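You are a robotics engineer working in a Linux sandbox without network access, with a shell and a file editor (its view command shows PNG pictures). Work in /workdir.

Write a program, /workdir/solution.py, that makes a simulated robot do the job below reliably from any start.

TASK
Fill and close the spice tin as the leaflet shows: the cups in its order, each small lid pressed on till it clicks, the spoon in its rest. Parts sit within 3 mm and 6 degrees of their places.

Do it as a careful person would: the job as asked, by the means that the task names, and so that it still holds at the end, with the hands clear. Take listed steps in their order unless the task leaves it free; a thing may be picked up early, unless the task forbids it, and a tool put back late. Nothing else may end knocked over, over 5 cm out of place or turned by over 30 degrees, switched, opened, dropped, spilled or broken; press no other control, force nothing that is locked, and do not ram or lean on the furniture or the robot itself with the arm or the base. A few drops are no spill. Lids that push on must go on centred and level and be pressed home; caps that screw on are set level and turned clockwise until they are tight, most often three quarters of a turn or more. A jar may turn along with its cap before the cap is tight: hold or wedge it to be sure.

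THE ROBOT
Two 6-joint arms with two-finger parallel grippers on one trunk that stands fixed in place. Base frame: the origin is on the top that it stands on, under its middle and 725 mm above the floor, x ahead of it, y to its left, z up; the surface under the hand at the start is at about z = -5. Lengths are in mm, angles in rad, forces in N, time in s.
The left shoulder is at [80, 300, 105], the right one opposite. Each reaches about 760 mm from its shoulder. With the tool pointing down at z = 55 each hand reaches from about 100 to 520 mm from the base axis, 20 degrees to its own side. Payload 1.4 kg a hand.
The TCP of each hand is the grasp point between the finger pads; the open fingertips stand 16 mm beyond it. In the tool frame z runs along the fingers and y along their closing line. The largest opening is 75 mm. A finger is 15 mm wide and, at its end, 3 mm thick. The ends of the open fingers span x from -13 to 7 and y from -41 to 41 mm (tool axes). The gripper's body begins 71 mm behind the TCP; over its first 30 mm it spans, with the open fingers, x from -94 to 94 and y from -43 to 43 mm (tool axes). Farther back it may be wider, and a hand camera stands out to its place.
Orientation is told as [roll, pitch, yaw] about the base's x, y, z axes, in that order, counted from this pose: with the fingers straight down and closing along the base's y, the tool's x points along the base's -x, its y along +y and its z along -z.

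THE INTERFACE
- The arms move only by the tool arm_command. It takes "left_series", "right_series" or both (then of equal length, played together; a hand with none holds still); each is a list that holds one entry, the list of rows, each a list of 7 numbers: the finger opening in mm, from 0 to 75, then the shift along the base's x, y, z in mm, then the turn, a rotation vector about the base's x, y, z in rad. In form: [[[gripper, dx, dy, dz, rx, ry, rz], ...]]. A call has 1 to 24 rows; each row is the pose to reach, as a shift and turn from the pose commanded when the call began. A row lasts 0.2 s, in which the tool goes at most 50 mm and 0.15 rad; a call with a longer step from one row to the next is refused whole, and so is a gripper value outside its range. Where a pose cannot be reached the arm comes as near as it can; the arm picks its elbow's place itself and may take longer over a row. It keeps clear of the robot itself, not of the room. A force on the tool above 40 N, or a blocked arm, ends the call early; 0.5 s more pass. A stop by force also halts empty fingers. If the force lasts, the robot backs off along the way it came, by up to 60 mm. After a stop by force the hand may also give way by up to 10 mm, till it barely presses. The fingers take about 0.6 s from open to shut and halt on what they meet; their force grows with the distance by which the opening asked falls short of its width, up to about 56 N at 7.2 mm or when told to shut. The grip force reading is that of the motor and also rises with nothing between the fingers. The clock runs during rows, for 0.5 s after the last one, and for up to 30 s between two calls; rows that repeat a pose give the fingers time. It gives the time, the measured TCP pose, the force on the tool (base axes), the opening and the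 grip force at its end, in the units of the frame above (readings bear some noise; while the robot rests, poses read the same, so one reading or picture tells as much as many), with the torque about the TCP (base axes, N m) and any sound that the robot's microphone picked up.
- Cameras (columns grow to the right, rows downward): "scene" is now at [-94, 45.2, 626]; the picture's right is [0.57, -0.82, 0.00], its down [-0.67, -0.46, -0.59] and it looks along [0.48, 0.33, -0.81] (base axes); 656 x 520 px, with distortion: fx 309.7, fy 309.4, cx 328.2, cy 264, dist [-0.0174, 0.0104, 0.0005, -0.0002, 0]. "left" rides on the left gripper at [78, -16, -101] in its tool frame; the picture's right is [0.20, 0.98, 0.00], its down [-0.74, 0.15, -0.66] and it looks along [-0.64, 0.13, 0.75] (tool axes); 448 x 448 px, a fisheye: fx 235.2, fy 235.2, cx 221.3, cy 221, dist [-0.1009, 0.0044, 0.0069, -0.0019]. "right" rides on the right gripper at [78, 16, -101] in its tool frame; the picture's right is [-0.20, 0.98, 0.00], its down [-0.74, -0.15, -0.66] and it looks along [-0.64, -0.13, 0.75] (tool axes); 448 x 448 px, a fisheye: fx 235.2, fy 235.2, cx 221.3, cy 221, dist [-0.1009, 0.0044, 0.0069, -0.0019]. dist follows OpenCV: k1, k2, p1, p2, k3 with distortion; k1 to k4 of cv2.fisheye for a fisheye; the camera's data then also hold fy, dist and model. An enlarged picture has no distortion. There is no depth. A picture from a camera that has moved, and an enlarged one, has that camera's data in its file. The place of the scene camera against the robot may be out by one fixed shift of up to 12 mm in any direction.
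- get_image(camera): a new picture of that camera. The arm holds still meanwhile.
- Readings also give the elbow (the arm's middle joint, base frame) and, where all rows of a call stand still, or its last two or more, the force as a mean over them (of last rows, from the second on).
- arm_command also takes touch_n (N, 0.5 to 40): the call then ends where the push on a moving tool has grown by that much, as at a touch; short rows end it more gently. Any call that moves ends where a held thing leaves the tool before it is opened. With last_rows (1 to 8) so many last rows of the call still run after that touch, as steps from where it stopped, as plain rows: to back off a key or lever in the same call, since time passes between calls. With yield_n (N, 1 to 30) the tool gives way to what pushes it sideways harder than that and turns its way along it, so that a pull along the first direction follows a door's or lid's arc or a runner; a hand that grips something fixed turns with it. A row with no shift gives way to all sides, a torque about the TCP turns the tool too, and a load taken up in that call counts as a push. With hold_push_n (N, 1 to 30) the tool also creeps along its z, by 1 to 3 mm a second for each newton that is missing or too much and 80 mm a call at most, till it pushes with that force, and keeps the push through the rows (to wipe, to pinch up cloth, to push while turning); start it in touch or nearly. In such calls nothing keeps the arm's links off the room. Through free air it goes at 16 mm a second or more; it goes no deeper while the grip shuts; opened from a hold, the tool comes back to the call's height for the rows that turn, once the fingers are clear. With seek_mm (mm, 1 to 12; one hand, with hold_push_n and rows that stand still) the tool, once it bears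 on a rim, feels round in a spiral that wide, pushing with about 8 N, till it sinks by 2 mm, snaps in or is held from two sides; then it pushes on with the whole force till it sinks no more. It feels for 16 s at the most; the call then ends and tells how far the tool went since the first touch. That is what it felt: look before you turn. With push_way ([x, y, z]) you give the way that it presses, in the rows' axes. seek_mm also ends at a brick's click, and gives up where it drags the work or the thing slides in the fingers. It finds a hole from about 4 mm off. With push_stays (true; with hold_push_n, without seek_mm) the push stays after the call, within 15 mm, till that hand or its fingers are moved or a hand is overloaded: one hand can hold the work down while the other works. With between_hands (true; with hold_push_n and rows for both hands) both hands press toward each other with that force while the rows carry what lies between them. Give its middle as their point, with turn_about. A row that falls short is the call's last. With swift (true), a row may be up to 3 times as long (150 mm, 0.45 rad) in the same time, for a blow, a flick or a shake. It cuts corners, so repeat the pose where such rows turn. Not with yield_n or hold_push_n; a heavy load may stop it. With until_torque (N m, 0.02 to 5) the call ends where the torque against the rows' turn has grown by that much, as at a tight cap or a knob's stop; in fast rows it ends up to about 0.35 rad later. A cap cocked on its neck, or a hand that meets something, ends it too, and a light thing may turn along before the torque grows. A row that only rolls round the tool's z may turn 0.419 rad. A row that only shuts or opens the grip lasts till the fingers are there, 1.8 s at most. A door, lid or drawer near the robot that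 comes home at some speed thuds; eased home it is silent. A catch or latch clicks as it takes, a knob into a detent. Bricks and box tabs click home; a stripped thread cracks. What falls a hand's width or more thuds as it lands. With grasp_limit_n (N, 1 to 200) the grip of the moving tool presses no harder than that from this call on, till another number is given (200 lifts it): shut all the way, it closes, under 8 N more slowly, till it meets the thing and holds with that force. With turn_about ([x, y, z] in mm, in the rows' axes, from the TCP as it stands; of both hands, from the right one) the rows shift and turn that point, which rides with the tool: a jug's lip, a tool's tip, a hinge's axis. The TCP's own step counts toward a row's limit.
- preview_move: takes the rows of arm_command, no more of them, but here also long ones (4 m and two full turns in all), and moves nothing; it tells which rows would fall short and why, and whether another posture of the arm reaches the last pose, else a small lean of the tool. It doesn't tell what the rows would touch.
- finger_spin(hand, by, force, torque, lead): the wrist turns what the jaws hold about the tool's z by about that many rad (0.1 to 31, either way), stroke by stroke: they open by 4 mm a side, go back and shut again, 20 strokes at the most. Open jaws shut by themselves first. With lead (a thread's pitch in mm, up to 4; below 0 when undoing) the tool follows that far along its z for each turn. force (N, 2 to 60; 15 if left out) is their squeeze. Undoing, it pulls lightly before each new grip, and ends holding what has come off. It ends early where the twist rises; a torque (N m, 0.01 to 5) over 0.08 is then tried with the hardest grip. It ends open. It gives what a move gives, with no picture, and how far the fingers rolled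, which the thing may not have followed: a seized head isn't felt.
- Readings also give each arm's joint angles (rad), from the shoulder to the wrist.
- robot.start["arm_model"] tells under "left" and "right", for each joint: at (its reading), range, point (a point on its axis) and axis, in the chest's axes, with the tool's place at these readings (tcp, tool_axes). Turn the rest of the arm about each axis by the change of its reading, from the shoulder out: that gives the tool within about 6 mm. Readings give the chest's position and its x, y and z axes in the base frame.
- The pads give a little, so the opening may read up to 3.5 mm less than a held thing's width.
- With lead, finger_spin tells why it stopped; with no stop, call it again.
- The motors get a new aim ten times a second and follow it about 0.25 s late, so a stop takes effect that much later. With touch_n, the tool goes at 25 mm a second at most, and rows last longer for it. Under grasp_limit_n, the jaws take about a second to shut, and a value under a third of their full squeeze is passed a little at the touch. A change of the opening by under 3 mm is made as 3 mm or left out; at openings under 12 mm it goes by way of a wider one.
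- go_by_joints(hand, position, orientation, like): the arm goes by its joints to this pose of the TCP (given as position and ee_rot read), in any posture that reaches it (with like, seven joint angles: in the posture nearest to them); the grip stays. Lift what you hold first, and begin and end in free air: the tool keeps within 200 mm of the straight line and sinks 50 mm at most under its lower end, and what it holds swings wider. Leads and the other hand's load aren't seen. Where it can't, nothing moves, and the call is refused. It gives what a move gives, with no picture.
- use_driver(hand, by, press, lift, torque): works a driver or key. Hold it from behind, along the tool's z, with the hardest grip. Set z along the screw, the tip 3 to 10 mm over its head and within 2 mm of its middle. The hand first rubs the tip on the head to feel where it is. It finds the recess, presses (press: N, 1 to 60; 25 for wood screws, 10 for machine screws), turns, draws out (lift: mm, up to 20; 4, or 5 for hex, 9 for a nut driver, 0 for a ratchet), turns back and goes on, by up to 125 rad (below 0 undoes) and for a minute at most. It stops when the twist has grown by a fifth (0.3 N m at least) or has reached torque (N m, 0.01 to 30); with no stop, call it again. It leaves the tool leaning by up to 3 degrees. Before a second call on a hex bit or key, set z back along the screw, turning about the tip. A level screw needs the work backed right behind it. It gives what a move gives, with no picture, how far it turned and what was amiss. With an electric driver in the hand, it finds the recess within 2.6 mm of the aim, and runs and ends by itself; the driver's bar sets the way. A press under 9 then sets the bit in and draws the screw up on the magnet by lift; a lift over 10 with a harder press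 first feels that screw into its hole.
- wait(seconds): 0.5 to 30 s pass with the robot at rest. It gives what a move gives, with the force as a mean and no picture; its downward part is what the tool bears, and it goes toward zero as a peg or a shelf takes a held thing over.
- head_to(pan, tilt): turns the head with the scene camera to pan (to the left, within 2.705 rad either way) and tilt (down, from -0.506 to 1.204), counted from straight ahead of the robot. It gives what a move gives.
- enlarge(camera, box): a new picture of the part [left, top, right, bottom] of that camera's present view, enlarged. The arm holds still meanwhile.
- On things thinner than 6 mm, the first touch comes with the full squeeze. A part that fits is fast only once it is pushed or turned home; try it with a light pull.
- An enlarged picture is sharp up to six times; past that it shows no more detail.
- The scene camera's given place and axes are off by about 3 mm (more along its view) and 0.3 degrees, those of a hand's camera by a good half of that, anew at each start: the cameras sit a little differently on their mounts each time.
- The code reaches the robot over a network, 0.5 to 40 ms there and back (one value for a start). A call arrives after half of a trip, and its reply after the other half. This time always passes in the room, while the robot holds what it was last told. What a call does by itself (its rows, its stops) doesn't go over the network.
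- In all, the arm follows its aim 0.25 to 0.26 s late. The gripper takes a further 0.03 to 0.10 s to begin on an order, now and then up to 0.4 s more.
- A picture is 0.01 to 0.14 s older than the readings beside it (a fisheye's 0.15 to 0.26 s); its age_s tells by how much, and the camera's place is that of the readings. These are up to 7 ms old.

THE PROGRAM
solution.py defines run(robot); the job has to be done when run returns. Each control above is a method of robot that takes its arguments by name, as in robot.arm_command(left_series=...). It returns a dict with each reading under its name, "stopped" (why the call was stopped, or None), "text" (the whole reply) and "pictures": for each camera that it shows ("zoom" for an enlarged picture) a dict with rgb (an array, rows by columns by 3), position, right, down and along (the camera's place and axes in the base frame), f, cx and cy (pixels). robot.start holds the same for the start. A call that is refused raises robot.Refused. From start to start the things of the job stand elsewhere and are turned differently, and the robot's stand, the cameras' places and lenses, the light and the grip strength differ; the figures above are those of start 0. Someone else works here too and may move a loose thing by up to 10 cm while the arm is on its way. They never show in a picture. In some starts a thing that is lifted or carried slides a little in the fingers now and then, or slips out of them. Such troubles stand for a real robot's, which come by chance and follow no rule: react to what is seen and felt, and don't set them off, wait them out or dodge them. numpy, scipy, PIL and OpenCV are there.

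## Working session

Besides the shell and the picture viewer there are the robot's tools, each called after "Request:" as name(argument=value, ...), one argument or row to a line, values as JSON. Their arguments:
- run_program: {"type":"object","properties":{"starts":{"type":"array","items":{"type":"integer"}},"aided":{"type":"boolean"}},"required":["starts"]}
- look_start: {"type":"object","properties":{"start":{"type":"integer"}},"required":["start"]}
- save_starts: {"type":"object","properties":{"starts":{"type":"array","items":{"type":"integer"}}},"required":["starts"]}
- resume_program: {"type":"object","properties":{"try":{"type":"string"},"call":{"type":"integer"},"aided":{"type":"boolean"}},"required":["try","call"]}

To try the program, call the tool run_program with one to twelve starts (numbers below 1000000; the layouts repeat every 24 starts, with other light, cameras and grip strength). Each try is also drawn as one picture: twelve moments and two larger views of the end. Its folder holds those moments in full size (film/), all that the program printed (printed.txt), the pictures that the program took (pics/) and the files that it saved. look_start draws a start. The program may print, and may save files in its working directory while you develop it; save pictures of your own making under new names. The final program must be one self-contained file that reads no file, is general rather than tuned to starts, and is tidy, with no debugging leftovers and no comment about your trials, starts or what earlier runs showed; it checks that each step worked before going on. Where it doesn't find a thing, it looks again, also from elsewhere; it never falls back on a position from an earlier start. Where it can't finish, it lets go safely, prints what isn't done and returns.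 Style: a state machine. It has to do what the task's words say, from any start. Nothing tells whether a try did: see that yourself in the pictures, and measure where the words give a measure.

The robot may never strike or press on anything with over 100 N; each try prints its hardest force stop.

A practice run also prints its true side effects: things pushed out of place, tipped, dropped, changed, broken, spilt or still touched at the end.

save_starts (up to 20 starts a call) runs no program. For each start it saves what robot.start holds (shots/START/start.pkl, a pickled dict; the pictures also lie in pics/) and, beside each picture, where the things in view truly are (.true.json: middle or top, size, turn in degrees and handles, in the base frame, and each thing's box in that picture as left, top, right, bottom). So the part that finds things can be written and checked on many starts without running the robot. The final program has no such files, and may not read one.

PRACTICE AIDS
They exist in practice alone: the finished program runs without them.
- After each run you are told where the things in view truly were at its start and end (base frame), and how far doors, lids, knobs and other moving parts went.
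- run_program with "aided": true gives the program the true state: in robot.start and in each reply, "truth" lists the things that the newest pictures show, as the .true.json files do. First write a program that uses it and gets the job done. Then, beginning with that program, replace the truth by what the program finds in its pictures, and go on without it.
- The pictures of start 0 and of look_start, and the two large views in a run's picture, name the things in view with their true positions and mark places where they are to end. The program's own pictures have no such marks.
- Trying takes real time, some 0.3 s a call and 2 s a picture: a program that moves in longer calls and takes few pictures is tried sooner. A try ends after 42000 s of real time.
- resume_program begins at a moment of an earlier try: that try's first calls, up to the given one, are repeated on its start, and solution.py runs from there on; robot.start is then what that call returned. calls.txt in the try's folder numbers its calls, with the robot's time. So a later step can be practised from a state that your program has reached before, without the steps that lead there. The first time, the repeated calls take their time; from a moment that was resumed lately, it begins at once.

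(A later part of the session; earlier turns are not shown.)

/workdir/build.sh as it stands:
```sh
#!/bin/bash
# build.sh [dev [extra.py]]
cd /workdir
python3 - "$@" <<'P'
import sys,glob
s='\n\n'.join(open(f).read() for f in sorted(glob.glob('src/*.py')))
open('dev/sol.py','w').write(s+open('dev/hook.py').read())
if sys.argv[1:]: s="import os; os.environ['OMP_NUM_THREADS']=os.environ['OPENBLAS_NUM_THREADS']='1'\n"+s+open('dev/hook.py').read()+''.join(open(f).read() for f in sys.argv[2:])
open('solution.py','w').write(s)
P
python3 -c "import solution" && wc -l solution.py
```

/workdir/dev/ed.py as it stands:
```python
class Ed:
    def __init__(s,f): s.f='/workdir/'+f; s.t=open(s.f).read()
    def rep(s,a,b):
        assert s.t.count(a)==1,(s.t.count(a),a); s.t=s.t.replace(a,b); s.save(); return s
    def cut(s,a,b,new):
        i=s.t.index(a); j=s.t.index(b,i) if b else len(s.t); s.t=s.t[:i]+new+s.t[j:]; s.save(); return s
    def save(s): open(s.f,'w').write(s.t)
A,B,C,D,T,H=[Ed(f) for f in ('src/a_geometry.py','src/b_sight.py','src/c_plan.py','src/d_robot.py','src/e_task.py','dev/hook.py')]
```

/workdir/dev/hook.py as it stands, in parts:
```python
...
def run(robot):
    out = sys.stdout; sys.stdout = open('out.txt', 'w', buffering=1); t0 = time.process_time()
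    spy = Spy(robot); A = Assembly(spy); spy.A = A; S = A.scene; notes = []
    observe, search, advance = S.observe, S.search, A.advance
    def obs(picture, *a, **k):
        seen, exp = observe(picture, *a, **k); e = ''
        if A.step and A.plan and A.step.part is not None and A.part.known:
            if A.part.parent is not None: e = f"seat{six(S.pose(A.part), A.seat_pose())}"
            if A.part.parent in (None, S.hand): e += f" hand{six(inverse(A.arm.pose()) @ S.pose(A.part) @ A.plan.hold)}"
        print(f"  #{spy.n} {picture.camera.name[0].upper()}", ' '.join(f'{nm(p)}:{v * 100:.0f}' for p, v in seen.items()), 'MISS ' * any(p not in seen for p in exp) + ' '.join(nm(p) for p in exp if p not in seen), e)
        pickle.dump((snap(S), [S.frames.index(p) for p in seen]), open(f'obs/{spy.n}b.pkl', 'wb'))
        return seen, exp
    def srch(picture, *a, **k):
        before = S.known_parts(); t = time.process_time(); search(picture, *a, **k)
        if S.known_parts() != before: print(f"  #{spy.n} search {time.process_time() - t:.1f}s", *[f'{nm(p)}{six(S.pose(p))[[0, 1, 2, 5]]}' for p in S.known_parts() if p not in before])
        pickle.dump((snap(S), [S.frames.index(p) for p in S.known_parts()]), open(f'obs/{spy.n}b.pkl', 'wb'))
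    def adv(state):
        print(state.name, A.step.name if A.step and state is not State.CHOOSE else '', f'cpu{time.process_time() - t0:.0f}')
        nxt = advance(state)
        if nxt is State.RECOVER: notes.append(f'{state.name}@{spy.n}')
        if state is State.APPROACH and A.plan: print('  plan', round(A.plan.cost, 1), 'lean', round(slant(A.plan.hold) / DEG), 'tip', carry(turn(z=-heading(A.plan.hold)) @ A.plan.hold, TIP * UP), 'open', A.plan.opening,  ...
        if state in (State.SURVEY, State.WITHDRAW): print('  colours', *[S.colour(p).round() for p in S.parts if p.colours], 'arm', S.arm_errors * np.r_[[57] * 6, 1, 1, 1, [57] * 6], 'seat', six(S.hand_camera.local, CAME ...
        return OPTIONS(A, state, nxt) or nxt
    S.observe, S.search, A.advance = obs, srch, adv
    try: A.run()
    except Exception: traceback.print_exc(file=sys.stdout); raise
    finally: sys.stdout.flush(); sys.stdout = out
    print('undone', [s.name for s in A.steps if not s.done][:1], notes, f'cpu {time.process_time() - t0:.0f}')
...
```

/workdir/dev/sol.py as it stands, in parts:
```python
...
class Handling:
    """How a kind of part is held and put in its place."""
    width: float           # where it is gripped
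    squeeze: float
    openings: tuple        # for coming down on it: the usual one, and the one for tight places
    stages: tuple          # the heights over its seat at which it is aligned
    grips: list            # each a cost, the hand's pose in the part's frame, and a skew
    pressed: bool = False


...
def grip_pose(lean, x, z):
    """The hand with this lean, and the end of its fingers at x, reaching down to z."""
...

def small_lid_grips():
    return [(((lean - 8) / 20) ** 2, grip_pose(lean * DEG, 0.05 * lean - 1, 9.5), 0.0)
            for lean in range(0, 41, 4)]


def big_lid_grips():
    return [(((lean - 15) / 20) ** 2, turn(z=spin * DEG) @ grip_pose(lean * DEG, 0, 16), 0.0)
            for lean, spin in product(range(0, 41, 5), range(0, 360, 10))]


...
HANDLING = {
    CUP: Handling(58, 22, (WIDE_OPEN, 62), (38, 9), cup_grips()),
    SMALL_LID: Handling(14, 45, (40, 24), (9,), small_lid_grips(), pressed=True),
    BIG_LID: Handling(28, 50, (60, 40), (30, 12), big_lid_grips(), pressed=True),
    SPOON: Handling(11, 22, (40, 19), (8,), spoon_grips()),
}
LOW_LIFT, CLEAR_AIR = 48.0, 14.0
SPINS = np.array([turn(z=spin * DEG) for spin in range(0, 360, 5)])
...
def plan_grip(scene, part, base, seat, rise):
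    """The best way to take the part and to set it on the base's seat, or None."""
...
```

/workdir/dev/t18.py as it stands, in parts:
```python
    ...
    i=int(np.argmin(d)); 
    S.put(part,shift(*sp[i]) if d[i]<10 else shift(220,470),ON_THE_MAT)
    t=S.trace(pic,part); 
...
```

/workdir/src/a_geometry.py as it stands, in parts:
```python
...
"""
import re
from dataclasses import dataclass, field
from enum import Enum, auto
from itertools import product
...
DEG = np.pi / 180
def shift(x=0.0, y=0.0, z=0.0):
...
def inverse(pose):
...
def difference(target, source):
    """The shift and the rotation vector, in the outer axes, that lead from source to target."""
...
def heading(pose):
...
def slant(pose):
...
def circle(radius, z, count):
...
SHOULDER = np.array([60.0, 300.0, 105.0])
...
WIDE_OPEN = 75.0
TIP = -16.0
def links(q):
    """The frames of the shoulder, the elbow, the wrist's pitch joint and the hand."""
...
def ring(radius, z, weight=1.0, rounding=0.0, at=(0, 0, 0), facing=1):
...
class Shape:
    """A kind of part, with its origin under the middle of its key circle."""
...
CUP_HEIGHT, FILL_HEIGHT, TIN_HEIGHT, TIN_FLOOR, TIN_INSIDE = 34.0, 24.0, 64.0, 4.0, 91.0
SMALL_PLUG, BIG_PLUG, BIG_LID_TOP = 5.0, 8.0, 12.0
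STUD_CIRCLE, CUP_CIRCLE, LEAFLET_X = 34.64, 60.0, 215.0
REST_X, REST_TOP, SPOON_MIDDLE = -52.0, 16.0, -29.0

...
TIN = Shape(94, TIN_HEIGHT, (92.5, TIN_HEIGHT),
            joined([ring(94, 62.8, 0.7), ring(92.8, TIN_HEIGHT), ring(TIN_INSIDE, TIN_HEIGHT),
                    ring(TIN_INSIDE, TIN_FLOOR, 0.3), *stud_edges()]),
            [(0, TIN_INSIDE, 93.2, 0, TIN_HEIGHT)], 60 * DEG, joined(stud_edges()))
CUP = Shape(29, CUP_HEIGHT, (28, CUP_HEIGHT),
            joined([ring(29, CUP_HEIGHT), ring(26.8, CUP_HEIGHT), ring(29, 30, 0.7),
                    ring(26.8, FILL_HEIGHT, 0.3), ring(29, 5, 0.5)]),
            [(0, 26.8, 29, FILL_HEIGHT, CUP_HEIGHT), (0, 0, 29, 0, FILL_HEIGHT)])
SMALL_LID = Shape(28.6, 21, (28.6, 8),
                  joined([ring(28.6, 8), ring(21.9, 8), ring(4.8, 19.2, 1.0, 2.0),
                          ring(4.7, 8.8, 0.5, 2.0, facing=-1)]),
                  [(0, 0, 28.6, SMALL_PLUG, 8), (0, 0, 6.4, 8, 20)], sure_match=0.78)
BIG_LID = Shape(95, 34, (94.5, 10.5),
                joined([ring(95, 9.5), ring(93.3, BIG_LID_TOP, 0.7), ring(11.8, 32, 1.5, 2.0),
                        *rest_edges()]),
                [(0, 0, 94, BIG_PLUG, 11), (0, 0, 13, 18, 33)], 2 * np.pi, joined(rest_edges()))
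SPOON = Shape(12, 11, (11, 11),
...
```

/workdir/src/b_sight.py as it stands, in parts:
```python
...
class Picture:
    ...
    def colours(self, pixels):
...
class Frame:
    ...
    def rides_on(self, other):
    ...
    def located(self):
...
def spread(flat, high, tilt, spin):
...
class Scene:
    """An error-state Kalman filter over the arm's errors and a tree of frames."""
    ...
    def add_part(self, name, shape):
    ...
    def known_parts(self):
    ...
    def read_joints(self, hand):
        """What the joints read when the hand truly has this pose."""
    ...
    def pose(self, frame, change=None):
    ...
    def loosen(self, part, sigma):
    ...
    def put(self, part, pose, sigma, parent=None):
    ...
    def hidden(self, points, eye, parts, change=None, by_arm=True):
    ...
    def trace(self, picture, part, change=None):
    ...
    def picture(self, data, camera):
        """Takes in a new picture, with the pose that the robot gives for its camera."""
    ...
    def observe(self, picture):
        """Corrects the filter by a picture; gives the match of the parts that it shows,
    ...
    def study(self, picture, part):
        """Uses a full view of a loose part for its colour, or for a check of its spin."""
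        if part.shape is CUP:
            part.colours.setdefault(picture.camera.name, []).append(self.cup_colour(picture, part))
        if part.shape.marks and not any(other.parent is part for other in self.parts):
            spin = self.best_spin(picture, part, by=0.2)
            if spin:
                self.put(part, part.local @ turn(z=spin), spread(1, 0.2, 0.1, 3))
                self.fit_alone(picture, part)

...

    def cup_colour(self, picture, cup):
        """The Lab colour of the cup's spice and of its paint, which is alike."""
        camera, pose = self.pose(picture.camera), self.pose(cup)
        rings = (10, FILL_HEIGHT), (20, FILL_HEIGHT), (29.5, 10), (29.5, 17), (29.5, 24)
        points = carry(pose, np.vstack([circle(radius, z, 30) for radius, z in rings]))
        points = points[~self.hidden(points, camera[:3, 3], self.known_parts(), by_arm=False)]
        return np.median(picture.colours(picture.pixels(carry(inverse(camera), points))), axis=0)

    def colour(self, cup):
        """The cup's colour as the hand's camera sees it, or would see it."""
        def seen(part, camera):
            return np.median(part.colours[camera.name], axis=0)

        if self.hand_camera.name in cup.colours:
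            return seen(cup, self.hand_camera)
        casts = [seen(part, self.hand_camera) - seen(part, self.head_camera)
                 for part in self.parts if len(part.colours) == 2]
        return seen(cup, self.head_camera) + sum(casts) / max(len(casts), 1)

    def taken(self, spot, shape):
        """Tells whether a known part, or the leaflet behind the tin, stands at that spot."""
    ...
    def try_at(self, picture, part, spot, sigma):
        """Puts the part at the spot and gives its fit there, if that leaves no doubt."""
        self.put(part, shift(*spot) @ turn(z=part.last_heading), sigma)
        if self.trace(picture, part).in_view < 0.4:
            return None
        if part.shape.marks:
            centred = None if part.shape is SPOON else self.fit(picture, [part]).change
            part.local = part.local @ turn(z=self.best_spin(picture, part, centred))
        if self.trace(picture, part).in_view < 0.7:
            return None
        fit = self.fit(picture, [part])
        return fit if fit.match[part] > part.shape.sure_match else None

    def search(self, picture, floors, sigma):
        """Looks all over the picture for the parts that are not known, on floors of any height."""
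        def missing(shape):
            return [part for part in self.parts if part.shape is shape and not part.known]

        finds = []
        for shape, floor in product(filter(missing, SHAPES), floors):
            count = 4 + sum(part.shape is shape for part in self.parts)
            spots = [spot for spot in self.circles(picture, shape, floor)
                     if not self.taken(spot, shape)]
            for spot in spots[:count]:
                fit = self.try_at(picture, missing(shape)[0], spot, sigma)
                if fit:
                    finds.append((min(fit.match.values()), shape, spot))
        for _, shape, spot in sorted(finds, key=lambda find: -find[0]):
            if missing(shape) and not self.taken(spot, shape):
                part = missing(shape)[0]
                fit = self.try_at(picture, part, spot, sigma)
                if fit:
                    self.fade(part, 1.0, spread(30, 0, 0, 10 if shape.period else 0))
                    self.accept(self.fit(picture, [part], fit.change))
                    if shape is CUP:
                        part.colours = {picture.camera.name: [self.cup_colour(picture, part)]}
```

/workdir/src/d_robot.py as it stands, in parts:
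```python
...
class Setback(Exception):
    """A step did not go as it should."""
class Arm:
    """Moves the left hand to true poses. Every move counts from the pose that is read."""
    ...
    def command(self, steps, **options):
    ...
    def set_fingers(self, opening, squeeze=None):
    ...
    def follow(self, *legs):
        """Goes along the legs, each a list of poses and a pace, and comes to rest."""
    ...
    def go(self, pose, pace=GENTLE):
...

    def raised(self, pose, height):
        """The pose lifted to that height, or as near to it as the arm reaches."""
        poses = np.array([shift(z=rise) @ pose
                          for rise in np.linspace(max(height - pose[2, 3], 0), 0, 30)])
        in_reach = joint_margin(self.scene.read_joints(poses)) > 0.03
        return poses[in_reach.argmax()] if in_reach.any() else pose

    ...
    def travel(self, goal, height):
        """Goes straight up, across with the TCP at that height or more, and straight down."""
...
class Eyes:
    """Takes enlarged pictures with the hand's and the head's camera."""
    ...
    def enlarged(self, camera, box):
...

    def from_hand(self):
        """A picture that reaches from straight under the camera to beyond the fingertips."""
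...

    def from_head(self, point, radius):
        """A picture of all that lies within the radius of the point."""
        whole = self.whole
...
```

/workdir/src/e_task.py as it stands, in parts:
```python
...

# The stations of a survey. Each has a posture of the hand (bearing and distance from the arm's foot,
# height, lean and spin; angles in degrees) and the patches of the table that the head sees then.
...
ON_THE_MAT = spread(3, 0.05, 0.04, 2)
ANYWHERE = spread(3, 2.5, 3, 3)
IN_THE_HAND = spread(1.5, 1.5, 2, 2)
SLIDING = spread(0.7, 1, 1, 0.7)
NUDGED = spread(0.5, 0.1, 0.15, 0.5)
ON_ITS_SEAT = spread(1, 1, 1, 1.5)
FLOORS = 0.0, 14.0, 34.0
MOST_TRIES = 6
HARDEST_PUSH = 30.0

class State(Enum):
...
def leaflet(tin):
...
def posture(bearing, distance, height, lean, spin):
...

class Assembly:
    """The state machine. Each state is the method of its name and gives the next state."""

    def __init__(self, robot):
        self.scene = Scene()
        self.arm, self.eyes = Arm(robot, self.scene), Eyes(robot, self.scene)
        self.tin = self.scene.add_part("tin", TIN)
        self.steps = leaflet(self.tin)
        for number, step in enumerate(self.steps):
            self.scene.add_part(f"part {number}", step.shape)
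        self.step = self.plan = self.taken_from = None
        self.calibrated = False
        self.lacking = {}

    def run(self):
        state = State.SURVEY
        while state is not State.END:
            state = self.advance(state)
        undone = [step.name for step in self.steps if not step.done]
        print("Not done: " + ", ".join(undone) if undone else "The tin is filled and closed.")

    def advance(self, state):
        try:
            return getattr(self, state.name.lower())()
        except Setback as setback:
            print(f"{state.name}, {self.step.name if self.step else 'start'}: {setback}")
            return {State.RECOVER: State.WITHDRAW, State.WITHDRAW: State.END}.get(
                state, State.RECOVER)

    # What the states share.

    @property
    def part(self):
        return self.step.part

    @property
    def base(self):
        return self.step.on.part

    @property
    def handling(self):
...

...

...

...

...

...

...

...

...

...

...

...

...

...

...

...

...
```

View /workdir/pics/a.png

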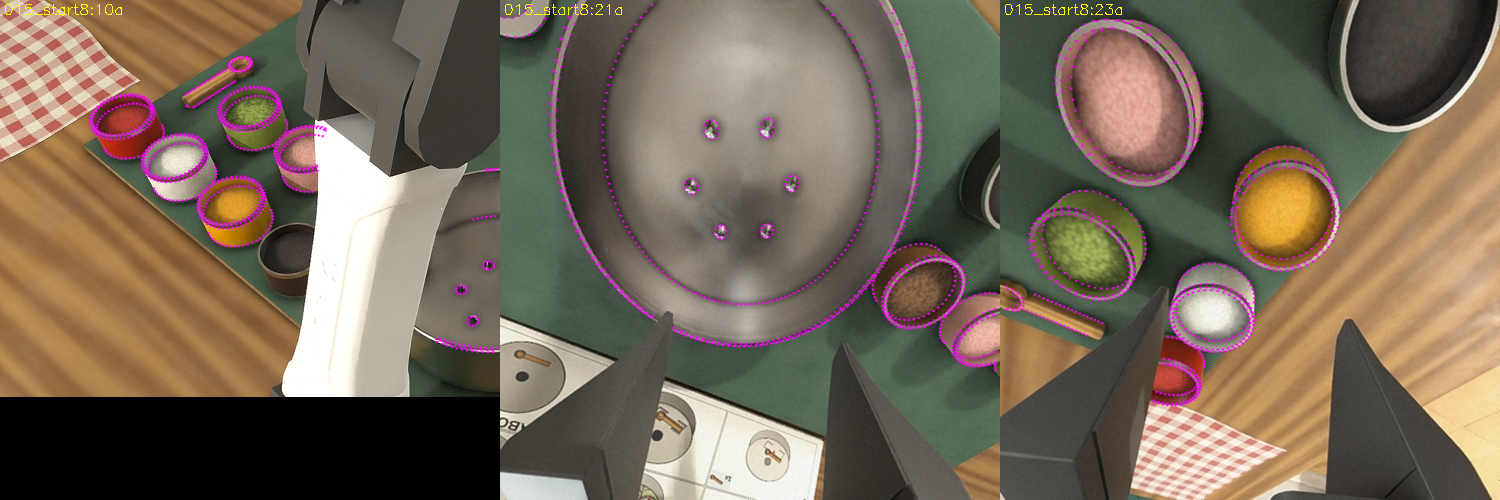

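```bash
cd /workdir/dev; python3 - <<'P'
from ed import *
A.rep("5.0, 8.0, 12.0","5.0, 6.0, 11.0").rep("-52.0, 16.0, -29.0","-52.0, 15.0, -29.0")
A.rep("Shape(95, 34, (94.5, 10.5),","Shape(95, 33, (94.5, 9.5),").rep("ring(95, 9.5)","ring(95, 8.5)").rep("ring(11.8, 32,","ring(11.8, 31,")
A.rep("(0, 0, 94, BIG_PLUG, 11), (0, 0, 13, 18, 33)","(0, 0, 94, BIG_PLUG, 10), (0, 0, 13, 17, 32)")
C.rep("grip_pose(lean * DEG, 0, 16)","grip_pose(lean * DEG, 0, 15)")
C.rep("    pressed: bool = False\n","    overtravel: float = 1.2    # how far under its seat the soft arm is sent to set it down\n")
C.rep("small_lid_grips(), pressed=True","small_lid_grips()").rep("(30, 12), big_lid_grips(), pressed=True","(18, 10), big_lid_grips(), overtravel=5")
B.rep('''        if self.trace(picture, part).in_view < 0.7:
            return None
        fit = self.fit(picture, [part])
        return fit if fit.match[part] > part.shape.sure_match else None
''','''        trust = min(self.trace(picture, part).in_view / 0.7, 1)
        if trust < 0.7:
            return None
        fit = self.fit(picture, [part])
        return fit if trust * fit.match[part] > part.shape.sure_match else None
''')
D.cut("    def from_hand(self):","    def from_head",'''    def from_hand(self, point=None):
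        """A picture of the fingertips and what lies round them, reaching back to the point."""
        camera = self.scene.hand_camera
        top = min(55 + 2.5 * slant(self.scene.pose(self.scene.hand)) / DEG, 120)
        if point is not None:
            _, y, depth = carry(inverse(self.scene.pose(camera)), point)
            top = np.clip(150 + 235 * np.arctan2(y, depth), 45, top)
        return self.enlarged(camera, [100, int(top), 340, int(top) + 225])

''')
D.rep('''    def raised(self, pose, height):''','''    def lower_to_touch(self):
        depths = np.linspace(0, self.pose()[2, 3] + TIP, self.ROWS)
        with suppress(Setback):
            self.command(np.outer(depths, [0, 0, -1, 0, 0, 0]), touch_n=10)

    def raised(self, pose, height):''')
A.rep("import re\n","import re\nfrom contextlib import suppress\n")
T.cut("# The stations of a survey.","ON_THE_MAT",'''# The hand's stations in a survey: bearing and distance from the arm's foot, height, lean and spin,
# with angles in degrees. At each, the head looks at these patches of the table if a part is missing.
STATIONS = ((75, 300, 130, 8, 0), (-15, 380, 130, 10, 0), (-45, 270, 105, 20, -75),
            (-55, 350, 105, 5, 0), (-35, 260, 105, 25, 70), (5, 250, 150, 0, 0),
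            (45, 250, 130, 0, 0), (55, 330, 110, 5, 45), (60, 420, 125, 15, -40))
PATCHES = (320, 330), (380, 50), (210, 130), (200, -40), (250, 540), (300, 730), (420, 600)
''')
T.rep("MOST_TRIES = 6\n","MOST_TRIES, MOST_SETBACKS = 7, 30\n")
T.rep("HARDEST_PUSH = 30.0","HARDEST_PUSH = 33.0")
T.rep("NUDGED = ","FLEXED = spread(0.7, 1, 0.3, 0.2)\nNUDGED = ")
T.cut("class Assembly:",None,'''class Assembly:
    """The state machine. Each state is the method of its name and gives the next state."""

    def __init__(self, robot):
        self.scene = Scene()
        self.arm, self.eyes = Arm(robot, self.scene), Eyes(robot, self.scene)
        self.tin = self.scene.add_part("tin", TIN)
        self.steps = leaflet(self.tin)
        for number, step in enumerate(self.steps):
            self.scene.add_part(f"part {number}", step.shape)
        self.step = self.steps[0]
        self.plan = self.taken_from = None
        self.calibrated = False
        self.lacking = {}
        self.setbacks = 0

    def run(self):
        state = State.SURVEY
        while state is not State.END:
            state = self.advance(state)
        undone = [step.name for step in self.steps if not step.done]
        print("Not done: " + ", ".join(undone) if undone else "The tin is filled and closed.")

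    def advance(self, state):
        try:
            return getattr(self, state.name.lower())()
        except (Setback, np.linalg.LinAlgError) as setback:
            print(f"{state.name}, {self.step.name}: {setback}")
            self.setbacks += 1
            if state is State.WITHDRAW:
                return State.END
            return State.RECOVER if self.setbacks < MOST_SETBACKS else State.WITHDRAW

    # The step at hand.

    @property
    def part(self):
        return self.step.part

    @property
    def base(self):
        return self.step.on.part

    @property
    def handling(self):
        return HANDLING[self.step.shape]

    def seat_pose(self, height=0.0):
        return self.scene.pose(self.base) @ self.plan.seat @ shift(z=height)

    def hand_for(self, pose):
        """The hand's pose that gives the held part this pose."""
        return pose @ inverse(self.part.local)

    def hand_over_part(self, height):
        return shift(z=height) @ self.scene.pose(self.part) @ self.plan.reach

    def error_from(self, pose):
        """How far the part is from the pose: sideways, upwards, in tilt and in spin."""
        off = inverse(pose) @ self.scene.pose(self.part)
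        spin = abs(heading(off)) if self.part.shape.period else 0.0
        return np.hypot(*off[:2, 3]), off[2, 3], slant(off), spin

    def pick_part(self):
        """The loose part for the step: the cup of its colour, or the part nearest to the tin."""
        parts = [part for part in self.scene.known_parts()
                 if part.shape is self.step.shape and part.parent is None]
        if self.step.shape is CUP and parts:
            gaps = [[np.sum((self.scene.colour(part) - step.colour) ** 2) for part in parts]
                    for step in self.steps if step.shape is CUP and not step.done]
            parts = [parts[j] for i, j in zip(*linear_sum_assignment(gaps)) if i == 0]
        return min(parts, key=lambda part: np.linalg.norm((part.local - self.tin.local)[:3, 3]),
                   default=None)

    # Looking.

    def all_known(self):
        return self.scene.known_parts() == self.scene.parts

    def take_in(self, picture):
        """Gives the parts that the picture shows, and forgets loose ones that have gone."""
        seen, self.lacking = self.scene.observe(picture)
        for part, in_view in self.lacking.items():
            part.known = part.parent is not None or in_view < Scene.FULL_VIEW
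        return seen

    def search(self, picture):
        """Until the arm's errors are known, the hand's camera needs a known part to go by."""
        seen = self.take_in(picture)
        if self.calibrated:
            self.scene.search(picture, FLOORS, ANYWHERE)
        elif seen or picture.camera is self.scene.head_camera:
            self.scene.search(picture, FLOORS[:1], ON_THE_MAT)

    def look_at(self, pose):
        return self.take_in(self.eyes.from_hand(pose[:3, 3]))

    def look_from_head(self, pose):
        return self.take_in(self.eyes.from_head(pose[:3, 3], 135))

    def look_at_held(self):
        """Makes sure that the part is in the fingers much as it was taken."""
        if not self.holds():
            raise Setback("the fingers do not hold it")
        self.scene.loosen(self.part, SLIDING)
        seen = self.look_at(self.scene.pose(self.part))
        lacking = self.part in self.lacking
        if self.step.shape is BIG_LID:
            seen |= self.look_from_head(self.scene.pose(self.part))
        if lacking and self.part not in seen:
            raise Setback("it does not show in the fingers")
        aside, above, tilt, spin = self.error_from(self.arm.pose() @ inverse(self.plan.hold))
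        if np.hypot(aside, above) > 7 or max(tilt, spin) > 8 * DEG:
            raise Setback("it has slid in the fingers")
        return seen

    def views_of_seat(self):
        """What shows from where the hand is, then from over the tin, then from the head."""
        yield self.look_at(self.seat_pose())
        x, y, _ = self.seat_pose()[:3, 3] - SHOULDER
        self.travel_empty(posture(np.arctan2(y, x) / DEG, np.hypot(x, y) + 50, 130, 5, 0))
        yield self.look_at(self.seat_pose())
        self.travel_empty(posture(*STATIONS[0]))
        yield self.look_from_head(self.seat_pose())

    # Moving.

    def holds(self):
        return (self.part is not None and self.part.parent is self.scene.hand
                and abs(self.scene.opening - (self.handling.width - 1)) < 3.5)

    def skyline(self):
        """The height at which a thing passes over all that stands on the mat."""
        return CLEAR_AIR + max([TIN_HEIGHT] + [
            self.scene.pose(part)[2, 3] + part.shape.height
            for part in self.scene.parts if part.known and part.parent is not self.scene.hand])

    def travel_empty(self, goal):
        self.arm.travel(goal, self.skyline() - TIP + 4)

    def travel_with_part(self, pose):
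        goal = self.hand_for(pose)
        self.arm.travel(goal, self.skyline() + (goal - pose)[2, 3])

    def let_go(self):
        self.arm.set_fingers(np.clip(self.scene.opening + 4, self.handling.openings[1], WIDE_OPEN))
        hand = self.arm.pose()
        self.arm.follow(([self.arm.raised(hand, hand[2, 3] + 18)], Arm.SLOW),
                        ([self.arm.raised(hand, hand[2, 3] + LOW_LIFT)], Arm.GENTLE))

    def touched(self):
        """Allows for what may have given way while the hand was down in the tin."""
        self.scene.loosen(self.scene.hand, FLEXED)
        self.scene.loosen(self.tin, NUDGED * [1, 1, 0.1, 0.1, 0.1, 1])
        for part in self.scene.known_parts():
            if part.parent is self.tin:
                self.scene.loosen(part, NUDGED)

    # The states.

    def survey(self):
        """Looks round until all parts are known. The first, full round tells the arm's errors."""
        for station in STATIONS:
            self.travel_empty(self.arm.raised(posture(*station), self.skyline() - TIP))
            for x, y in PATCHES:
                if station is STATIONS[0] or not self.all_known():
                    self.search(self.eyes.from_head((x, y, 20), 175))
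            self.search(self.eyes.from_hand())
            if self.calibrated and self.all_known():
                break
        self.calibrated = True
        return State.CHOOSE

    def choose(self):
        """Takes the next step of the leaflet and picks the part for it."""
        self.step = next((step for step in self.steps if not step.done), self.step)
        self.step.tries += 1
        if self.step.done or self.step.tries > MOST_TRIES:
            return State.WITHDRAW
        self.step.part = self.pick_part()
        if self.all_known() or (self.step.tries > 2 and self.part and self.base.located()):
            return State.APPROACH
        return State.SURVEY

    def approach(self):
        """Brings the open hand over the part and makes sure that it is still there."""
        rise = self.skyline() - (self.scene.pose(self.base) @ self.step.seat)[2, 3]
        self.plan = plan_grip(self.scene, self.part, self.base, self.step.seat, rise)
        if self.plan is None:
            raise Setback("no grip reaches both it and its seat")
        self.arm.asked_opening = self.plan.opening
        expected = self.scene.pose(self.part)
        self.travel_empty(self.hand_over_part(HOVER))
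        if self.part not in self.look_at(expected):
            self.part.known = False
            return State.SEEK
        aside, _, tilt, spin = self.error_from(expected)
        if aside > 6 or max(tilt, spin) > 5 * DEG or self.pick_part() is not self.part:
            return State.CHOOSE
        return State.GRASP

    def grasp(self):
        self.arm.follow(([self.hand_over_part(HOVER), self.hand_over_part(4)], Arm.GENTLE))
        if self.part not in self.look_at(self.scene.pose(self.part)):
            raise Setback("it is no longer between the fingers")
        self.arm.go(self.hand_over_part(0))
        self.taken_from = self.scene.pose(self.part)
        self.arm.set_fingers(0, self.handling.squeeze)
        self.scene.put(self.part, self.arm.pose() @ inverse(self.plan.hold), IN_THE_HAND,
                       self.scene.hand)
        if not self.holds():
            raise Setback("the fingers have not closed on it")
        return State.CARRY

    def carry(self):
        self.arm.go(shift(z=12) @ self.arm.pose(), Arm.SLOW)
        self.look_at_held()
        self.travel_with_part(self.seat_pose(self.skyline() - self.seat_pose()[2, 3]))
        if not any(part.rides_on(self.tin) for part in self.look_at_held()):
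            self.tin.known = False
            raise Setback("the tin is not where it was")
        return State.ALIGN

    def align(self):
        """Lowers the part by stages, and at each one corrects its pose by sight."""
        for height in self.handling.stages:
            room = 0.7 if height == self.handling.stages[-1] else 1.2
            for _ in range(6):
                self.arm.go(self.hand_for(self.seat_pose(height)), 12)
                self.look_at_held()
                aside, above, tilt, spin = self.error_from(self.seat_pose(height))
                if aside < room and abs(above) < 2.5 and max(tilt, spin) < 1.2 * DEG:
                    break
        return State.PRESS if self.step.shape is SMALL_LID else State.SET_DOWN

    def set_down(self):
        for _ in range(3):
            self.arm.go(self.hand_for(self.seat_pose(-self.handling.overtravel)), Arm.SLOW)
            self.touched()
            self.look_at_held()
            if self.error_from(self.seat_pose())[1] < 2:
                return State.RELEASE
        raise Setback("it does not come down on its seat")

    def press(self):
        """Pushes the lid straight down, a little harder each time, until it clicks."""
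        self.arm.clicked = False
        self.arm.go(self.hand_for(self.seat_pose(2)), Arm.SLOW)
        self.look_at_held()
        home = links(self.scene.read_joints(self.hand_for(self.seat_pose())))[-1]
        pushed = np.zeros(6)
        while not self.arm.clicked and self.arm.push < HARDEST_PUSH and pushed[2] > -30:
            step = 0.6 * difference(home, links(self.scene.joints)[-1])
            step[2] = -2
            pushed += step
            self.arm.command([step] * 3)
        self.arm.command([-pushed * share for share in (0.25, 0.5, 0.7, 0.7)])
        self.touched()
        if self.arm.clicked:
            return State.RELEASE
        self.step.tries += 1
        return State.ALIGN if self.step.tries <= MOST_TRIES else State.WITHDRAW

    def release(self):
        self.scene.put(self.part, self.scene.pose(self.part), ON_ITS_SEAT, self.base)
        self.let_go()
        self.touched()
        return State.CHECK

    def check(self):
        """A part that is seen off its seat counts as loose again, and is set anew."""
        shown = False
        for seen in self.views_of_seat():
            shown |= self.part in seen
            aside, above, tilt, spin = self.error_from(self.seat_pose())
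            if shown and aside < 2.5 and abs(above) < 2.5 and max(tilt, spin) < 4.5 * DEG:
                self.step.done = True
                return State.CHOOSE
        print(f"CHECK, {self.step.name}: it is not on its seat")
        self.scene.put(self.part, self.scene.pose(self.part), ANYWHERE)
        self.part.known = shown
        return State.CHOOSE

    def recover(self):
        """Frees the hand. A part that it has lost or touched may be anywhere."""
        if self.holds():
            return State.PUT_BACK
        if self.part is None:
            return State.SURVEY
        seated = self.part.parent is self.base
        if not seated:
            self.part.parent, self.part.known = None, False
        self.let_go()
        self.touched()
        return State.CHECK if seated else State.SEEK

    def put_back(self):
        self.travel_with_part(shift(z=10) @ self.taken_from)
        self.arm.go(self.hand_for(self.taken_from), Arm.SLOW)
        self.scene.put(self.part, self.taken_from, ANYWHERE)
        self.let_go()
        return State.SEEK

    def seek(self):
        """Looks round the place under the hand for what is missing."""
        below = self.arm.pose()[:3, 3] * (1, 1, 0)
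        self.search(self.eyes.from_hand(below))
        self.search(self.eyes.from_head(below, 175))
        return State.CHOOSE if self.all_known() else State.SURVEY

    def withdraw(self):
        if self.holds():
            self.arm.lower_to_touch()
            self.let_go()
        self.travel_empty(posture(*STATIONS[0]))
        return State.END


def run(robot):
    Assembly(robot).run()
''')
C.rep("LOW_LIFT, CLEAR_AIR = 48.0, 14.0","HOVER, LOW_LIFT, CLEAR_AIR = 36.0, 48.0, 14.0")
H.rep("if nxt is State.RECOVER: notes.append(f'{state.name}@{spy.n}')","if nxt in (State.RECOVER, State.SURVEY) or (state, nxt) in ((State.PRESS, State.ALIGN), (State.APPROACH, State.SEEK), (State.APPROACH, State.CHOOSE)) or (state is State.CHECK and not A.step.done): notes.append(f'{state.name}>{nxt.name[:3]}@{spy.n}')")
P
cd ..; ./build.sh dev
```

```text
1539 solution.py
```

Request:
run_program(
  starts=[0,9],
  aided=true,
)

```text
start 0: the program crashed; ended at 97 s after 75 calls; force stops 0; side effects: none; picture: runs/016_start0/film.png
truly, at the start (base frame, mm): round spice tin middle [268.0, 364.0, 36.0], turned -91.0 degrees; salt cup middle [182.0, 687.0, 21.0], turned -91.0 degrees; turmeric cup middle [180.0, 603.0, 21.0], turned -91.0 degrees; chilli cup middle [184.0, 771.0, 21.0], turned -91.0 degrees; mustard cup middle [178.0, 519.0, 21.0], turned -91.0 degrees; fennel cup middle [268.0, 685.0, 21.0], turned -91.0 degrees; cumin cup middle [264.0, 517.0, 21.0], turned -91.0 degrees; rock salt cup middle [266.0, 601.0, 21.0], turned -91.0 degrees; big tin lid middle [368.0, 62.0, 21.0], turned -91.0 degrees; spice spoon middle [287.0, 769.0, 10.0], turned -1.0 degrees; small cup lid middle [167.0, 216.0, 15.0], turned -91.0 degrees; small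 cup lid middle [237.0, 215.0, 15.0], turned -91.0 degrees; small cup lid middle [165.0, 132.0, 15.0], turned -91.0 degrees; small cup lid middle [235.0, 131.0, 15.0], turned -91.0 degrees; small cup lid middle [164.0, 48.0, 15.0], turned -91.0 degrees; small cup lid middle [234.0, 47.0, 15.0], turned -91.0 degrees
truly, at the end (base frame, mm): round spice tin middle [268.0, 364.0, 36.0], turned -91.0 degrees; salt cup middle [268.0, 364.0, 25.0], turned -157.0 degrees; turmeric cup middle [180.0, 603.0, 21.0], turned -91.0 degrees; chilli cup middle [184.0, 771.0, 21.0], turned -91.0 degrees; mustard cup middle [269.0, 424.0, 25.0], turned -37.0 degrees; fennel cup middle [268.0, 685.0, 21.0], turned -91.0 degrees; cumin cup middle [264.0, 517.0, 21.0], turned -91.0 degrees; rock salt cup middle [266.0, 601.0, 21.0], turned -91.0 degrees; big tin lid middle [368.0, 62.0, 21.0], turned -91.0 degrees; spice spoon middle [287.0, 769.0, 10.0], turned -1.0 degrees; small cup lid middle [167.0, 216.0, 15.0], turned -91.0 degrees; small cup lid middle [237.0, 215.0, 15.0], turned -91.0 degrees; small cup lid middle [165.0, 132.0, 15.0], turned -91.0 degrees; small cup lid middle [235.0, 131.0, 15.0], turned -91.0 degrees; small cup lid middle [164.0, 48.0, 15.0], turned -91.0 degrees; small cup lid middle [234.0, 47.0, 15.0], turned -91.0 degrees
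  return _methods._mean(a, axis=axis, dtype=dtype,
  ret = um.true_divide(
Traceback (most recent call last):
  File "solution.py", line 1535, in run
    try: A.run()
         ~~~~~^^
  File "solution.py", line 1182, in run
    state = self.advance(state)
  File "solution.py", line 1529, in adv
    nxt = advance(state)
  File "solution.py", line 1188, in advance
    return getattr(self, state.name.lower())()
           ~~~~~~~~~~~~~~~~~~~~~~~~~~~~~~~~~^^
  File "solution.py", line 1342, in choose
    self.step.part = self.pick_part()
                     ~~~~~~~~~~~~~~^^
  File "solution.py", line 1233, in pick_part
    parts = [parts[j] for i, j in zip(*linear_sum_assignment(gaps)) if i == 0]
                                       ~~~~~~~~~~~~~~~~~~~~~^^^^^^
ValueError: matrix contains invalid numeric entries

start 9: the program crashed; ended at 98 s after 80 calls; force stops 0; side effects: none; picture: runs/016_start9/film.png
truly, at the start (base frame, mm): round spice tin middle [375.0, 360.0, 38.0], turned -98.0 degrees; salt cup middle [329.0, 691.0, 23.0], turned -98.0 degrees; turmeric cup middle [317.0, 608.0, 23.0], turned -98.0 degrees; chilli cup middle [341.0, 774.0, 23.0], turned -98.0 degrees; mustard cup middle [305.0, 525.0, 23.0], turned -98.0 degrees; fennel cup middle [414.0, 679.0, 23.0], turned -98.0 degrees; cumin cup middle [390.0, 513.0, 23.0], turned -98.0 degrees; rock salt cup middle [402.0, 596.0, 23.0], turned -98.0 degrees; big tin lid middle [438.0, 48.0, 22.0], turned -98.0 degrees; spice spoon middle [443.0, 760.0, 11.0], turned -8.0 degrees; small cup lid middle [257.0, 226.0, 16.0], turned -98.0 degrees; small cup lid middle [327.0, 216.0, 16.0], turned -98.0 degrees; small cup lid middle [245.0, 143.0, 16.0], turned -98.0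 degrees; small cup lid middle [315.0, 132.0, 16.0], turned -98.0 degrees; small cup lid middle [233.0, 59.0, 16.0], turned -98.0 degrees; small cup lid middle [303.0, 49.0, 16.0], turned -98.0 degrees
truly, at the end (base frame, mm): round spice tin middle [375.0, 360.0, 38.0], turned -98.0 degrees; salt cup middle [375.0, 360.0, 27.0], turned -136.0 degrees; turmeric cup middle [317.0, 608.0, 23.0], turned -98.0 degrees; chilli cup middle [341.0, 774.0, 23.0], turned -98.0 degrees; mustard cup middle [384.0, 420.0, 27.0], turned -56.0 degrees; fennel cup middle [414.0, 679.0, 23.0], turned -98.0 degrees; cumin cup middle [390.0, 513.0, 23.0], turned -98.0 degrees; rock salt cup middle [402.0, 596.0, 23.0], turned -98.0 degrees; big tin lid middle [438.0, 48.0, 22.0], turned -98.0 degrees; spice spoon middle [443.0, 760.0, 11.0], turned -8.0 degrees; small cup lid middle [257.0, 226.0, 16.0], turned -98.0 degrees; small cup lid middle [327.0, 216.0, 16.0], turned -98.0 degrees; small cup lid middle [245.0, 143.0, 16.0], turned -98.0 degrees; small cup lid middle [315.0, 132.0, 16.0], turned -98.0 degrees; small cup lid middle [233.0, 59.0, 16.0], turned -98.0 degrees; small cup lid middle [303.0, 49.0, 16.0], turned -98.0 degrees
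  return _methods._mean(a, axis=axis, dtype=dtype,
  ret = um.true_divide(
Traceback (most recent call last):
  File "solution.py", line 1535, in run
    try: A.run()
         ~~~~~^^
  File "solution.py", line 1182, in run
    state = self.advance(state)
  File "solution.py", line 1529, in adv
    nxt = advance(state)
  File "solution.py", line 1188, in advance
    return getattr(self, state.name.lower())()
           ~~~~~~~~~~~~~~~~~~~~~~~~~~~~~~~~~^^
  File "solution.py", line 1342, in choose
    self.step.part = self.pick_part()
                     ~~~~~~~~~~~~~~^^
  File "solution.py", line 1233, in pick_part
    parts = [parts[j] for i, j in zip(*linear_sum_assignment(gaps)) if i == 0]
                                       ~~~~~~~~~~~~~~~~~~~~~^^^^^^
ValueError: matrix contains invalid numeric entries
```

```bash
cd /workdir/dev; python3 - <<'P'
from ed import *
B.cut("    def cup_colour(self","    def colour(self",'''    def note_colour(self, picture, cup):
        """Notes the Lab colour of the cup's spice and of its paint, which is alike."""
        camera, pose = self.pose(picture.camera), self.pose(cup)
        rings = (10, FILL_HEIGHT), (20, FILL_HEIGHT), (29.5, 10), (29.5, 17), (29.5, 24)
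        points = carry(pose, np.vstack([circle(radius, z, 30) for radius, z in rings]))
        pixels = picture.pixels(carry(inverse(camera), points))
        shows = picture.holds(pixels) & ~self.hidden(points, camera[:3, 3], self.known_parts())
        if shows.sum() > 40 or not cup.colours:
            colour = np.median(picture.colours(pixels[shows] if shows.any() else pixels), axis=0)
            cup.colours.setdefault(picture.camera.name, []).append(colour)

''')
B.rep("part.colours.setdefault(picture.camera.name, []).append(self.cup_colour(picture, part))","self.note_colour(picture, part)")
B.rep("""                        part.colours = {picture.camera.name: [self.cup_colour(picture, part)]}""","""                        part.colours = {}
                        self.note_colour(picture, part)""")
H.rep("except Exception: traceback.print_exc(file=sys.stdout); raise","except Exception: traceback.print_exc(file=sys.stdout); notes.append('CRASH')")
P
cd ..; ./build.sh dev; grep -v " t[0-9]* " runs/016_start9/out.txt | awk '/colours/{f=1} f' | cut -c1-170 | head -64
```

```text
1543 solution.py
  colours [43.  8. 18.] [31.  2.  4.] [65. 15. 13.] [ 61. -11.  30.] [86. -0.  3.] [53. 43. 33.] [69. 10. 57.] arm [ 0.1  1.2  0.3 -0.6  0.9 -0.1  3.6  1.8 -5.4  0.  -1.6
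CHOOSE  cpu11
APPROACH salt cup cpu12
  #34 L c2:98 c3:92 c4:93 c5:73 c6:99 S:86   hand[ -5.4  -1.2 -33.4   0.4   0.    0. ]
  plan 1.4 lean 12 tip [-0.1 -0.  14.9] open 75.0 yaw 50 12 skew 0
GRASP salt cup cpu12
  #36 L c3:97 c4:95 c5:73 c6:99 S:92   hand[-0.4 -0.8 -5.5 -0.1  0.1 -0.1]
CARRY salt cup cpu12
  #40 L c3:95 c5:67 c6:98 S:97 c4:93  seat[-46.6 330.5   7.   -0.1   0.1  38. ] hand[-1.9 -0.   0.1 -0.2  0.1  0. ]
  #42 L T:94 c0:71 c4:91  seat[ 3.9 -3.1 73.4 -0.4  0.1 -0.1] hand[-1.9 -0.   0.  -0.3  0.1  0.1]
ALIGN salt cup cpu12
  #44 L T:94 c0:66 c4:89  seat[-3.4  0.9 38.7  0.1 -0.1  0. ] hand[-1.8 -0.1 -0.  -0.2  0.   0. ]
  #46 L T:95 c0:66 c4:90  seat[-0.2  1.4 38.3  0.2 -0.1  0. ] hand[-1.8 -0.  -0.  -0.2  0.   0. ]
  #48 L T:94 c4:91 c0:59  seat[ 0.2  1.2 38.1  0.1 -0.   0. ] hand[-1.8 -0.  -0.  -0.2  0.   0. ]
  #50 L T:95 c0:70 c4:89  seat[ 0.4  0.4 38.   0.1 -0.   0. ] hand[-1.8 -0.  -0.  -0.2  0.   0. ]
  #52 L T:73 c4:89  seat[-0.9 -2.1  8.5 -0.2  0.1  0.1] hand[-1.8 -0.1 -0.  -0.2  0.1  0. ]
  #54 L T:79 c4:87  seat[ 0.1 -1.2  8.9 -0.3 -0.2 -0. ] hand[-1.9 -0.1  0.  -0.2  0.1  0. ]
  #56 L T:80 c4:91  seat[ 0.6  0.2  8.7  0.  -0.  -0. ] hand[-1.9 -0.1  0.  -0.2  0.1  0. ]
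SET_DOWN salt cup cpu13
  #58 L T:72 c4:90  seat[-0.2  0.1  1.7 -0.  -0.  -0.1] hand[-1.9 -0.1 -0.  -0.2  0.   0. ]
RELEASE salt cup cpu13
CHECK salt cup cpu13
  #61 L T:88 c0:71 c2:72 c4:83  seat[-0.5 -0.1  0.9 -0.1  0.1 -0.1]
CHOOSE  cpu13
APPROACH mustard cup cpu13
  #63 L c0:90 c1:89 c2:88 c3:88 c6:76   hand[-18.2  -0.9 -34.   -0.3   0.2  -0.1]
  plan 2.1 lean 28 tip [-1.5 -0.  16.1] open 75.0 yaw 40 82 skew 0
GRASP mustard cup cpu14
  #65 L c0:90 c1:82 c2:87 c3:91 c6:86   hand[-0.5 -0.4 -2.1 -0.1  0.   0.3]
CARRY mustard cup cpu14
  #69 L c0:87 c2:90 c3:92 c6:71 c1:81  seat[-80.9 103.5   6.3  -0.5   0.2 -41.9] hand[-0.  -0.1  0.2 -0.   0.1  0. ]
  #71 L T:88 c4:87 c5:89 c1:82  seat[ 0.4 -0.3 77.1  0.4 -0.7 -0.3] hand[-0.1  0.   0.6  0.1 -0.1 -0. ]
ALIGN mustard cup cpu14
  #73 L T:80 c2:86 c3:89 c4:92 c5:89 c6:82 c1:80  seat[ 0.4  0.7 38.3 -0.1  0.2  0.3] hand[-0.1  0.   0.6  0.   0.  -0. ]
  #75 L T:68 c2:90 c3:86 c4:89 c5:82 c1:85  seat[-0.3 -0.2  6.9 -0.   0.1  0.1] hand[-0.2 -0.1  0.6  0.  -0.  -0. ]
SET_DOWN mustard cup cpu15
  #77 L c3:87 c4:88 c5:82 c1:86  seat[ 0.3  0.1  0.5  0.  -0.1  0.1] hand[-0.2 -0.1  0.7  0.1 -0.  -0. ]
RELEASE mustard cup cpu15
CHECK mustard cup cpu15
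  #80 L T:78 c0:87 c2:87 c3:84 c4:91 c5:85 c6:89 c1:84  seat[ 0.6 -0.2  0.4 -0.1 -0.1  0.1]
CHOOSE  cpu15
Traceback (most recent call last):
  File "solution.py", line 1535, in run
    try: A.run()
         ~~~~~^^
  File "solution.py", line 1182, in run
    state = self.advance(state)
  File "solution.py", line 1529, in adv
    nxt = advance(state)
  File "solution.py", line 1188, in advance
    return getattr(self, state.name.lower())()
           ~~~~~~~~~~~~~~~~~~~~~~~~~~~~~~~~~^^
  File "solution.py", line 1342, in choose
    self.step.part = self.pick_part()
                     ~~~~~~~~~~~~~~^^
  File "solution.py", line 1233, in pick_part
    parts = [parts[j] for i, j in zip(*linear_sum_assignment(gaps)) if i == 0]
                                       ~~~~~~~~~~~~~~~~~~~~~^^^^^^
ValueError: matrix contains invalid numeric entries
```

Request:
run_program(
  starts=[0,9],
  aided=true,
)

```text
start 0: the program ran to its end; ended at 764 s after 610 calls; force stops 5, the hardest at 52 N; side effects: none; picture: runs/017_start0/film.png
truly, at the start (base frame, mm): round spice tin middle [268.0, 364.0, 36.0], turned -91.0 degrees; salt cup middle [182.0, 687.0, 21.0], turned -91.0 degrees; turmeric cup middle [180.0, 603.0, 21.0], turned -91.0 degrees; chilli cup middle [184.0, 771.0, 21.0], turned -91.0 degrees; mustard cup middle [178.0, 519.0, 21.0], turned -91.0 degrees; fennel cup middle [268.0, 685.0, 21.0], turned -91.0 degrees; cumin cup middle [264.0, 517.0, 21.0], turned -91.0 degrees; rock salt cup middle [266.0, 601.0, 21.0], turned -91.0 degrees; big tin lid middle [368.0, 62.0, 21.0], turned -91.0 degrees; spice spoon middle [287.0, 769.0, 10.0], turned -1.0 degrees; small cup lid middle [167.0, 216.0, 15.0], turned -91.0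 degrees; small cup lid middle [237.0, 215.0, 15.0], turned -91.0 degrees; small cup lid middle [165.0, 132.0, 15.0], turned -91.0 degrees; small cup lid middle [235.0, 131.0, 15.0], turned -91.0 degrees; small cup lid middle [164.0, 48.0, 15.0], turned -91.0 degrees; small cup lid middle [234.0, 47.0, 15.0], turned -91.0 degrees
truly, at the end (base frame, mm): round spice tin middle [267.0, 364.0, 36.0], turned -91.0 degrees; mustard cup middle [269.0, 424.0, 25.0], turned -37.0 degrees; fennel cup middle [216.0, 394.0, 25.0], turned 162.0 degrees; cumin cup middle [216.0, 333.0, 25.0], turned -81.0 degrees; rock salt cup middle [272.0, 302.0, 25.0], turned -84.0 degrees; big tin lid middle [268.0, 364.0, 79.0], turned -90.0 degrees; spice spoon middle [217.0, 364.0, 78.0], turned -91.0 degrees; small cup lid middle [269.0, 363.0, 48.0], turned -57.0 degrees; small cup lid middle [321.0, 395.0, 48.0], turned -16.0 degrees; orange t-shirt middle [330.0, -236.0, 27.0], its own corners (two of the hem, then the upper outer ends) [[251.0, -240.0, -3.0], [323.0, -232.0, -4.0], [379.0, -335.0, -4.0], [276.0, -159.0, -4.0]], the middle of its top edge [414.0, -259.0, 0.0], 21% lying open; green work board middle [303.0, 363.0, 0.0], turned -91.0 degrees; napkin middle [106.0, 950.0, -4.0], its own corners [[-26.0, 1087.0, -4.0], [-32.0, 827.0, -4.0], [231.0, 818.0, -4.0], [236.0, 1078.0, -3.0]], 100% lying open
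undone [] ['ALIGN>REC@178', 'SET_DOWN>REC@236', 'APPROACH>SEE@245', 'SET_DOWN>REC@274', 'SET_DOWN>REC@304', 'SET_DOWN>REC@336', 'SET_DOWN>REC@364', 'CARRY>REC@513'] cpu 86

start 9: the program ran to its end; ended at 328 s after 234 calls; force stops 1, the hardest at 45 N; side effects: none; picture: runs/017_start9/film.png
truly, at the start (base frame, mm): round spice tin middle [375.0, 360.0, 38.0], turned -98.0 degrees; salt cup middle [329.0, 691.0, 23.0], turned -98.0 degrees; turmeric cup middle [317.0, 608.0, 23.0], turned -98.0 degrees; chilli cup middle [341.0, 774.0, 23.0], turned -98.0 degrees; mustard cup middle [305.0, 525.0, 23.0], turned -98.0 degrees; fennel cup middle [414.0, 679.0, 23.0], turned -98.0 degrees; cumin cup middle [390.0, 513.0, 23.0], turned -98.0 degrees; rock salt cup middle [402.0, 596.0, 23.0], turned -98.0 degrees; big tin lid middle [438.0, 48.0, 22.0], turned -98.0 degrees; spice spoon middle [443.0, 760.0, 11.0], turned -8.0 degrees; small cup lid middle [257.0, 226.0, 16.0], turned -98.0 degrees; small cup lid middle [327.0, 216.0, 16.0], turned -98.0 degrees; small cup lid middle [245.0, 143.0, 16.0], turned -98.0 degrees; small cup lid middle [315.0, 132.0, 16.0], turned -98.0 degrees; small cup lid middle [233.0, 59.0, 16.0], turned -98.0 degrees; small cup lid middle [303.0, 49.0, 16.0], turned -98.0 degrees
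truly, at the end (base frame, mm): round spice tin middle [463.0, 557.0, 38.0], turned -102.0 degrees; salt cup middle [463.0, 556.0, 27.0], turned -137.0 degrees; turmeric cup middle [509.0, 515.0, 27.0], turned 148.0 degrees; chilli cup middle [523.0, 574.0, 27.0], turned -157.0 degrees; mustard cup middle [478.0, 617.0, 27.0], turned -53.0 degrees; fennel cup middle [414.0, 679.0, 23.0], turned -98.0 degrees; cumin cup middle [340.0, 617.0, 23.0], turned -62.0 degrees; rock salt cup middle [410.0, 585.0, 39.0], turned 25.0 degrees; big tin lid middle [438.0, 48.0, 22.0], turned -98.0 degrees; spice spoon middle [443.0, 760.0, 11.0], turned -8.0 degrees; small cup lid middle [258.0, 226.0, 16.0], turned -98.0 degrees; small cup lid middle [327.0, 216.0, 16.0], turned -98.0 degrees; small cup lid middle [246.0, 143.0, 16.0], turned -98.0 degrees; small cup lid middle [315.0, 133.0, 16.0], turned -98.0 degrees; small cup lid middle [233.0, 59.0, 16.0], turned -98.0 degrees; small cup lid middle [303.0, 49.0, 16.0], turned -98.0 degrees
undone ['rock salt cup'] ['SET_DOWN>REC@172', 'PUT_BACK>REC@173', 'GRASP>REC@185', 'GRASP>REC@195', 'GRASP>REC@205', 'GRASP>REC@213', 'CARRY>REC@225', 'APPROACH>CHO@233'] cpu 62
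```

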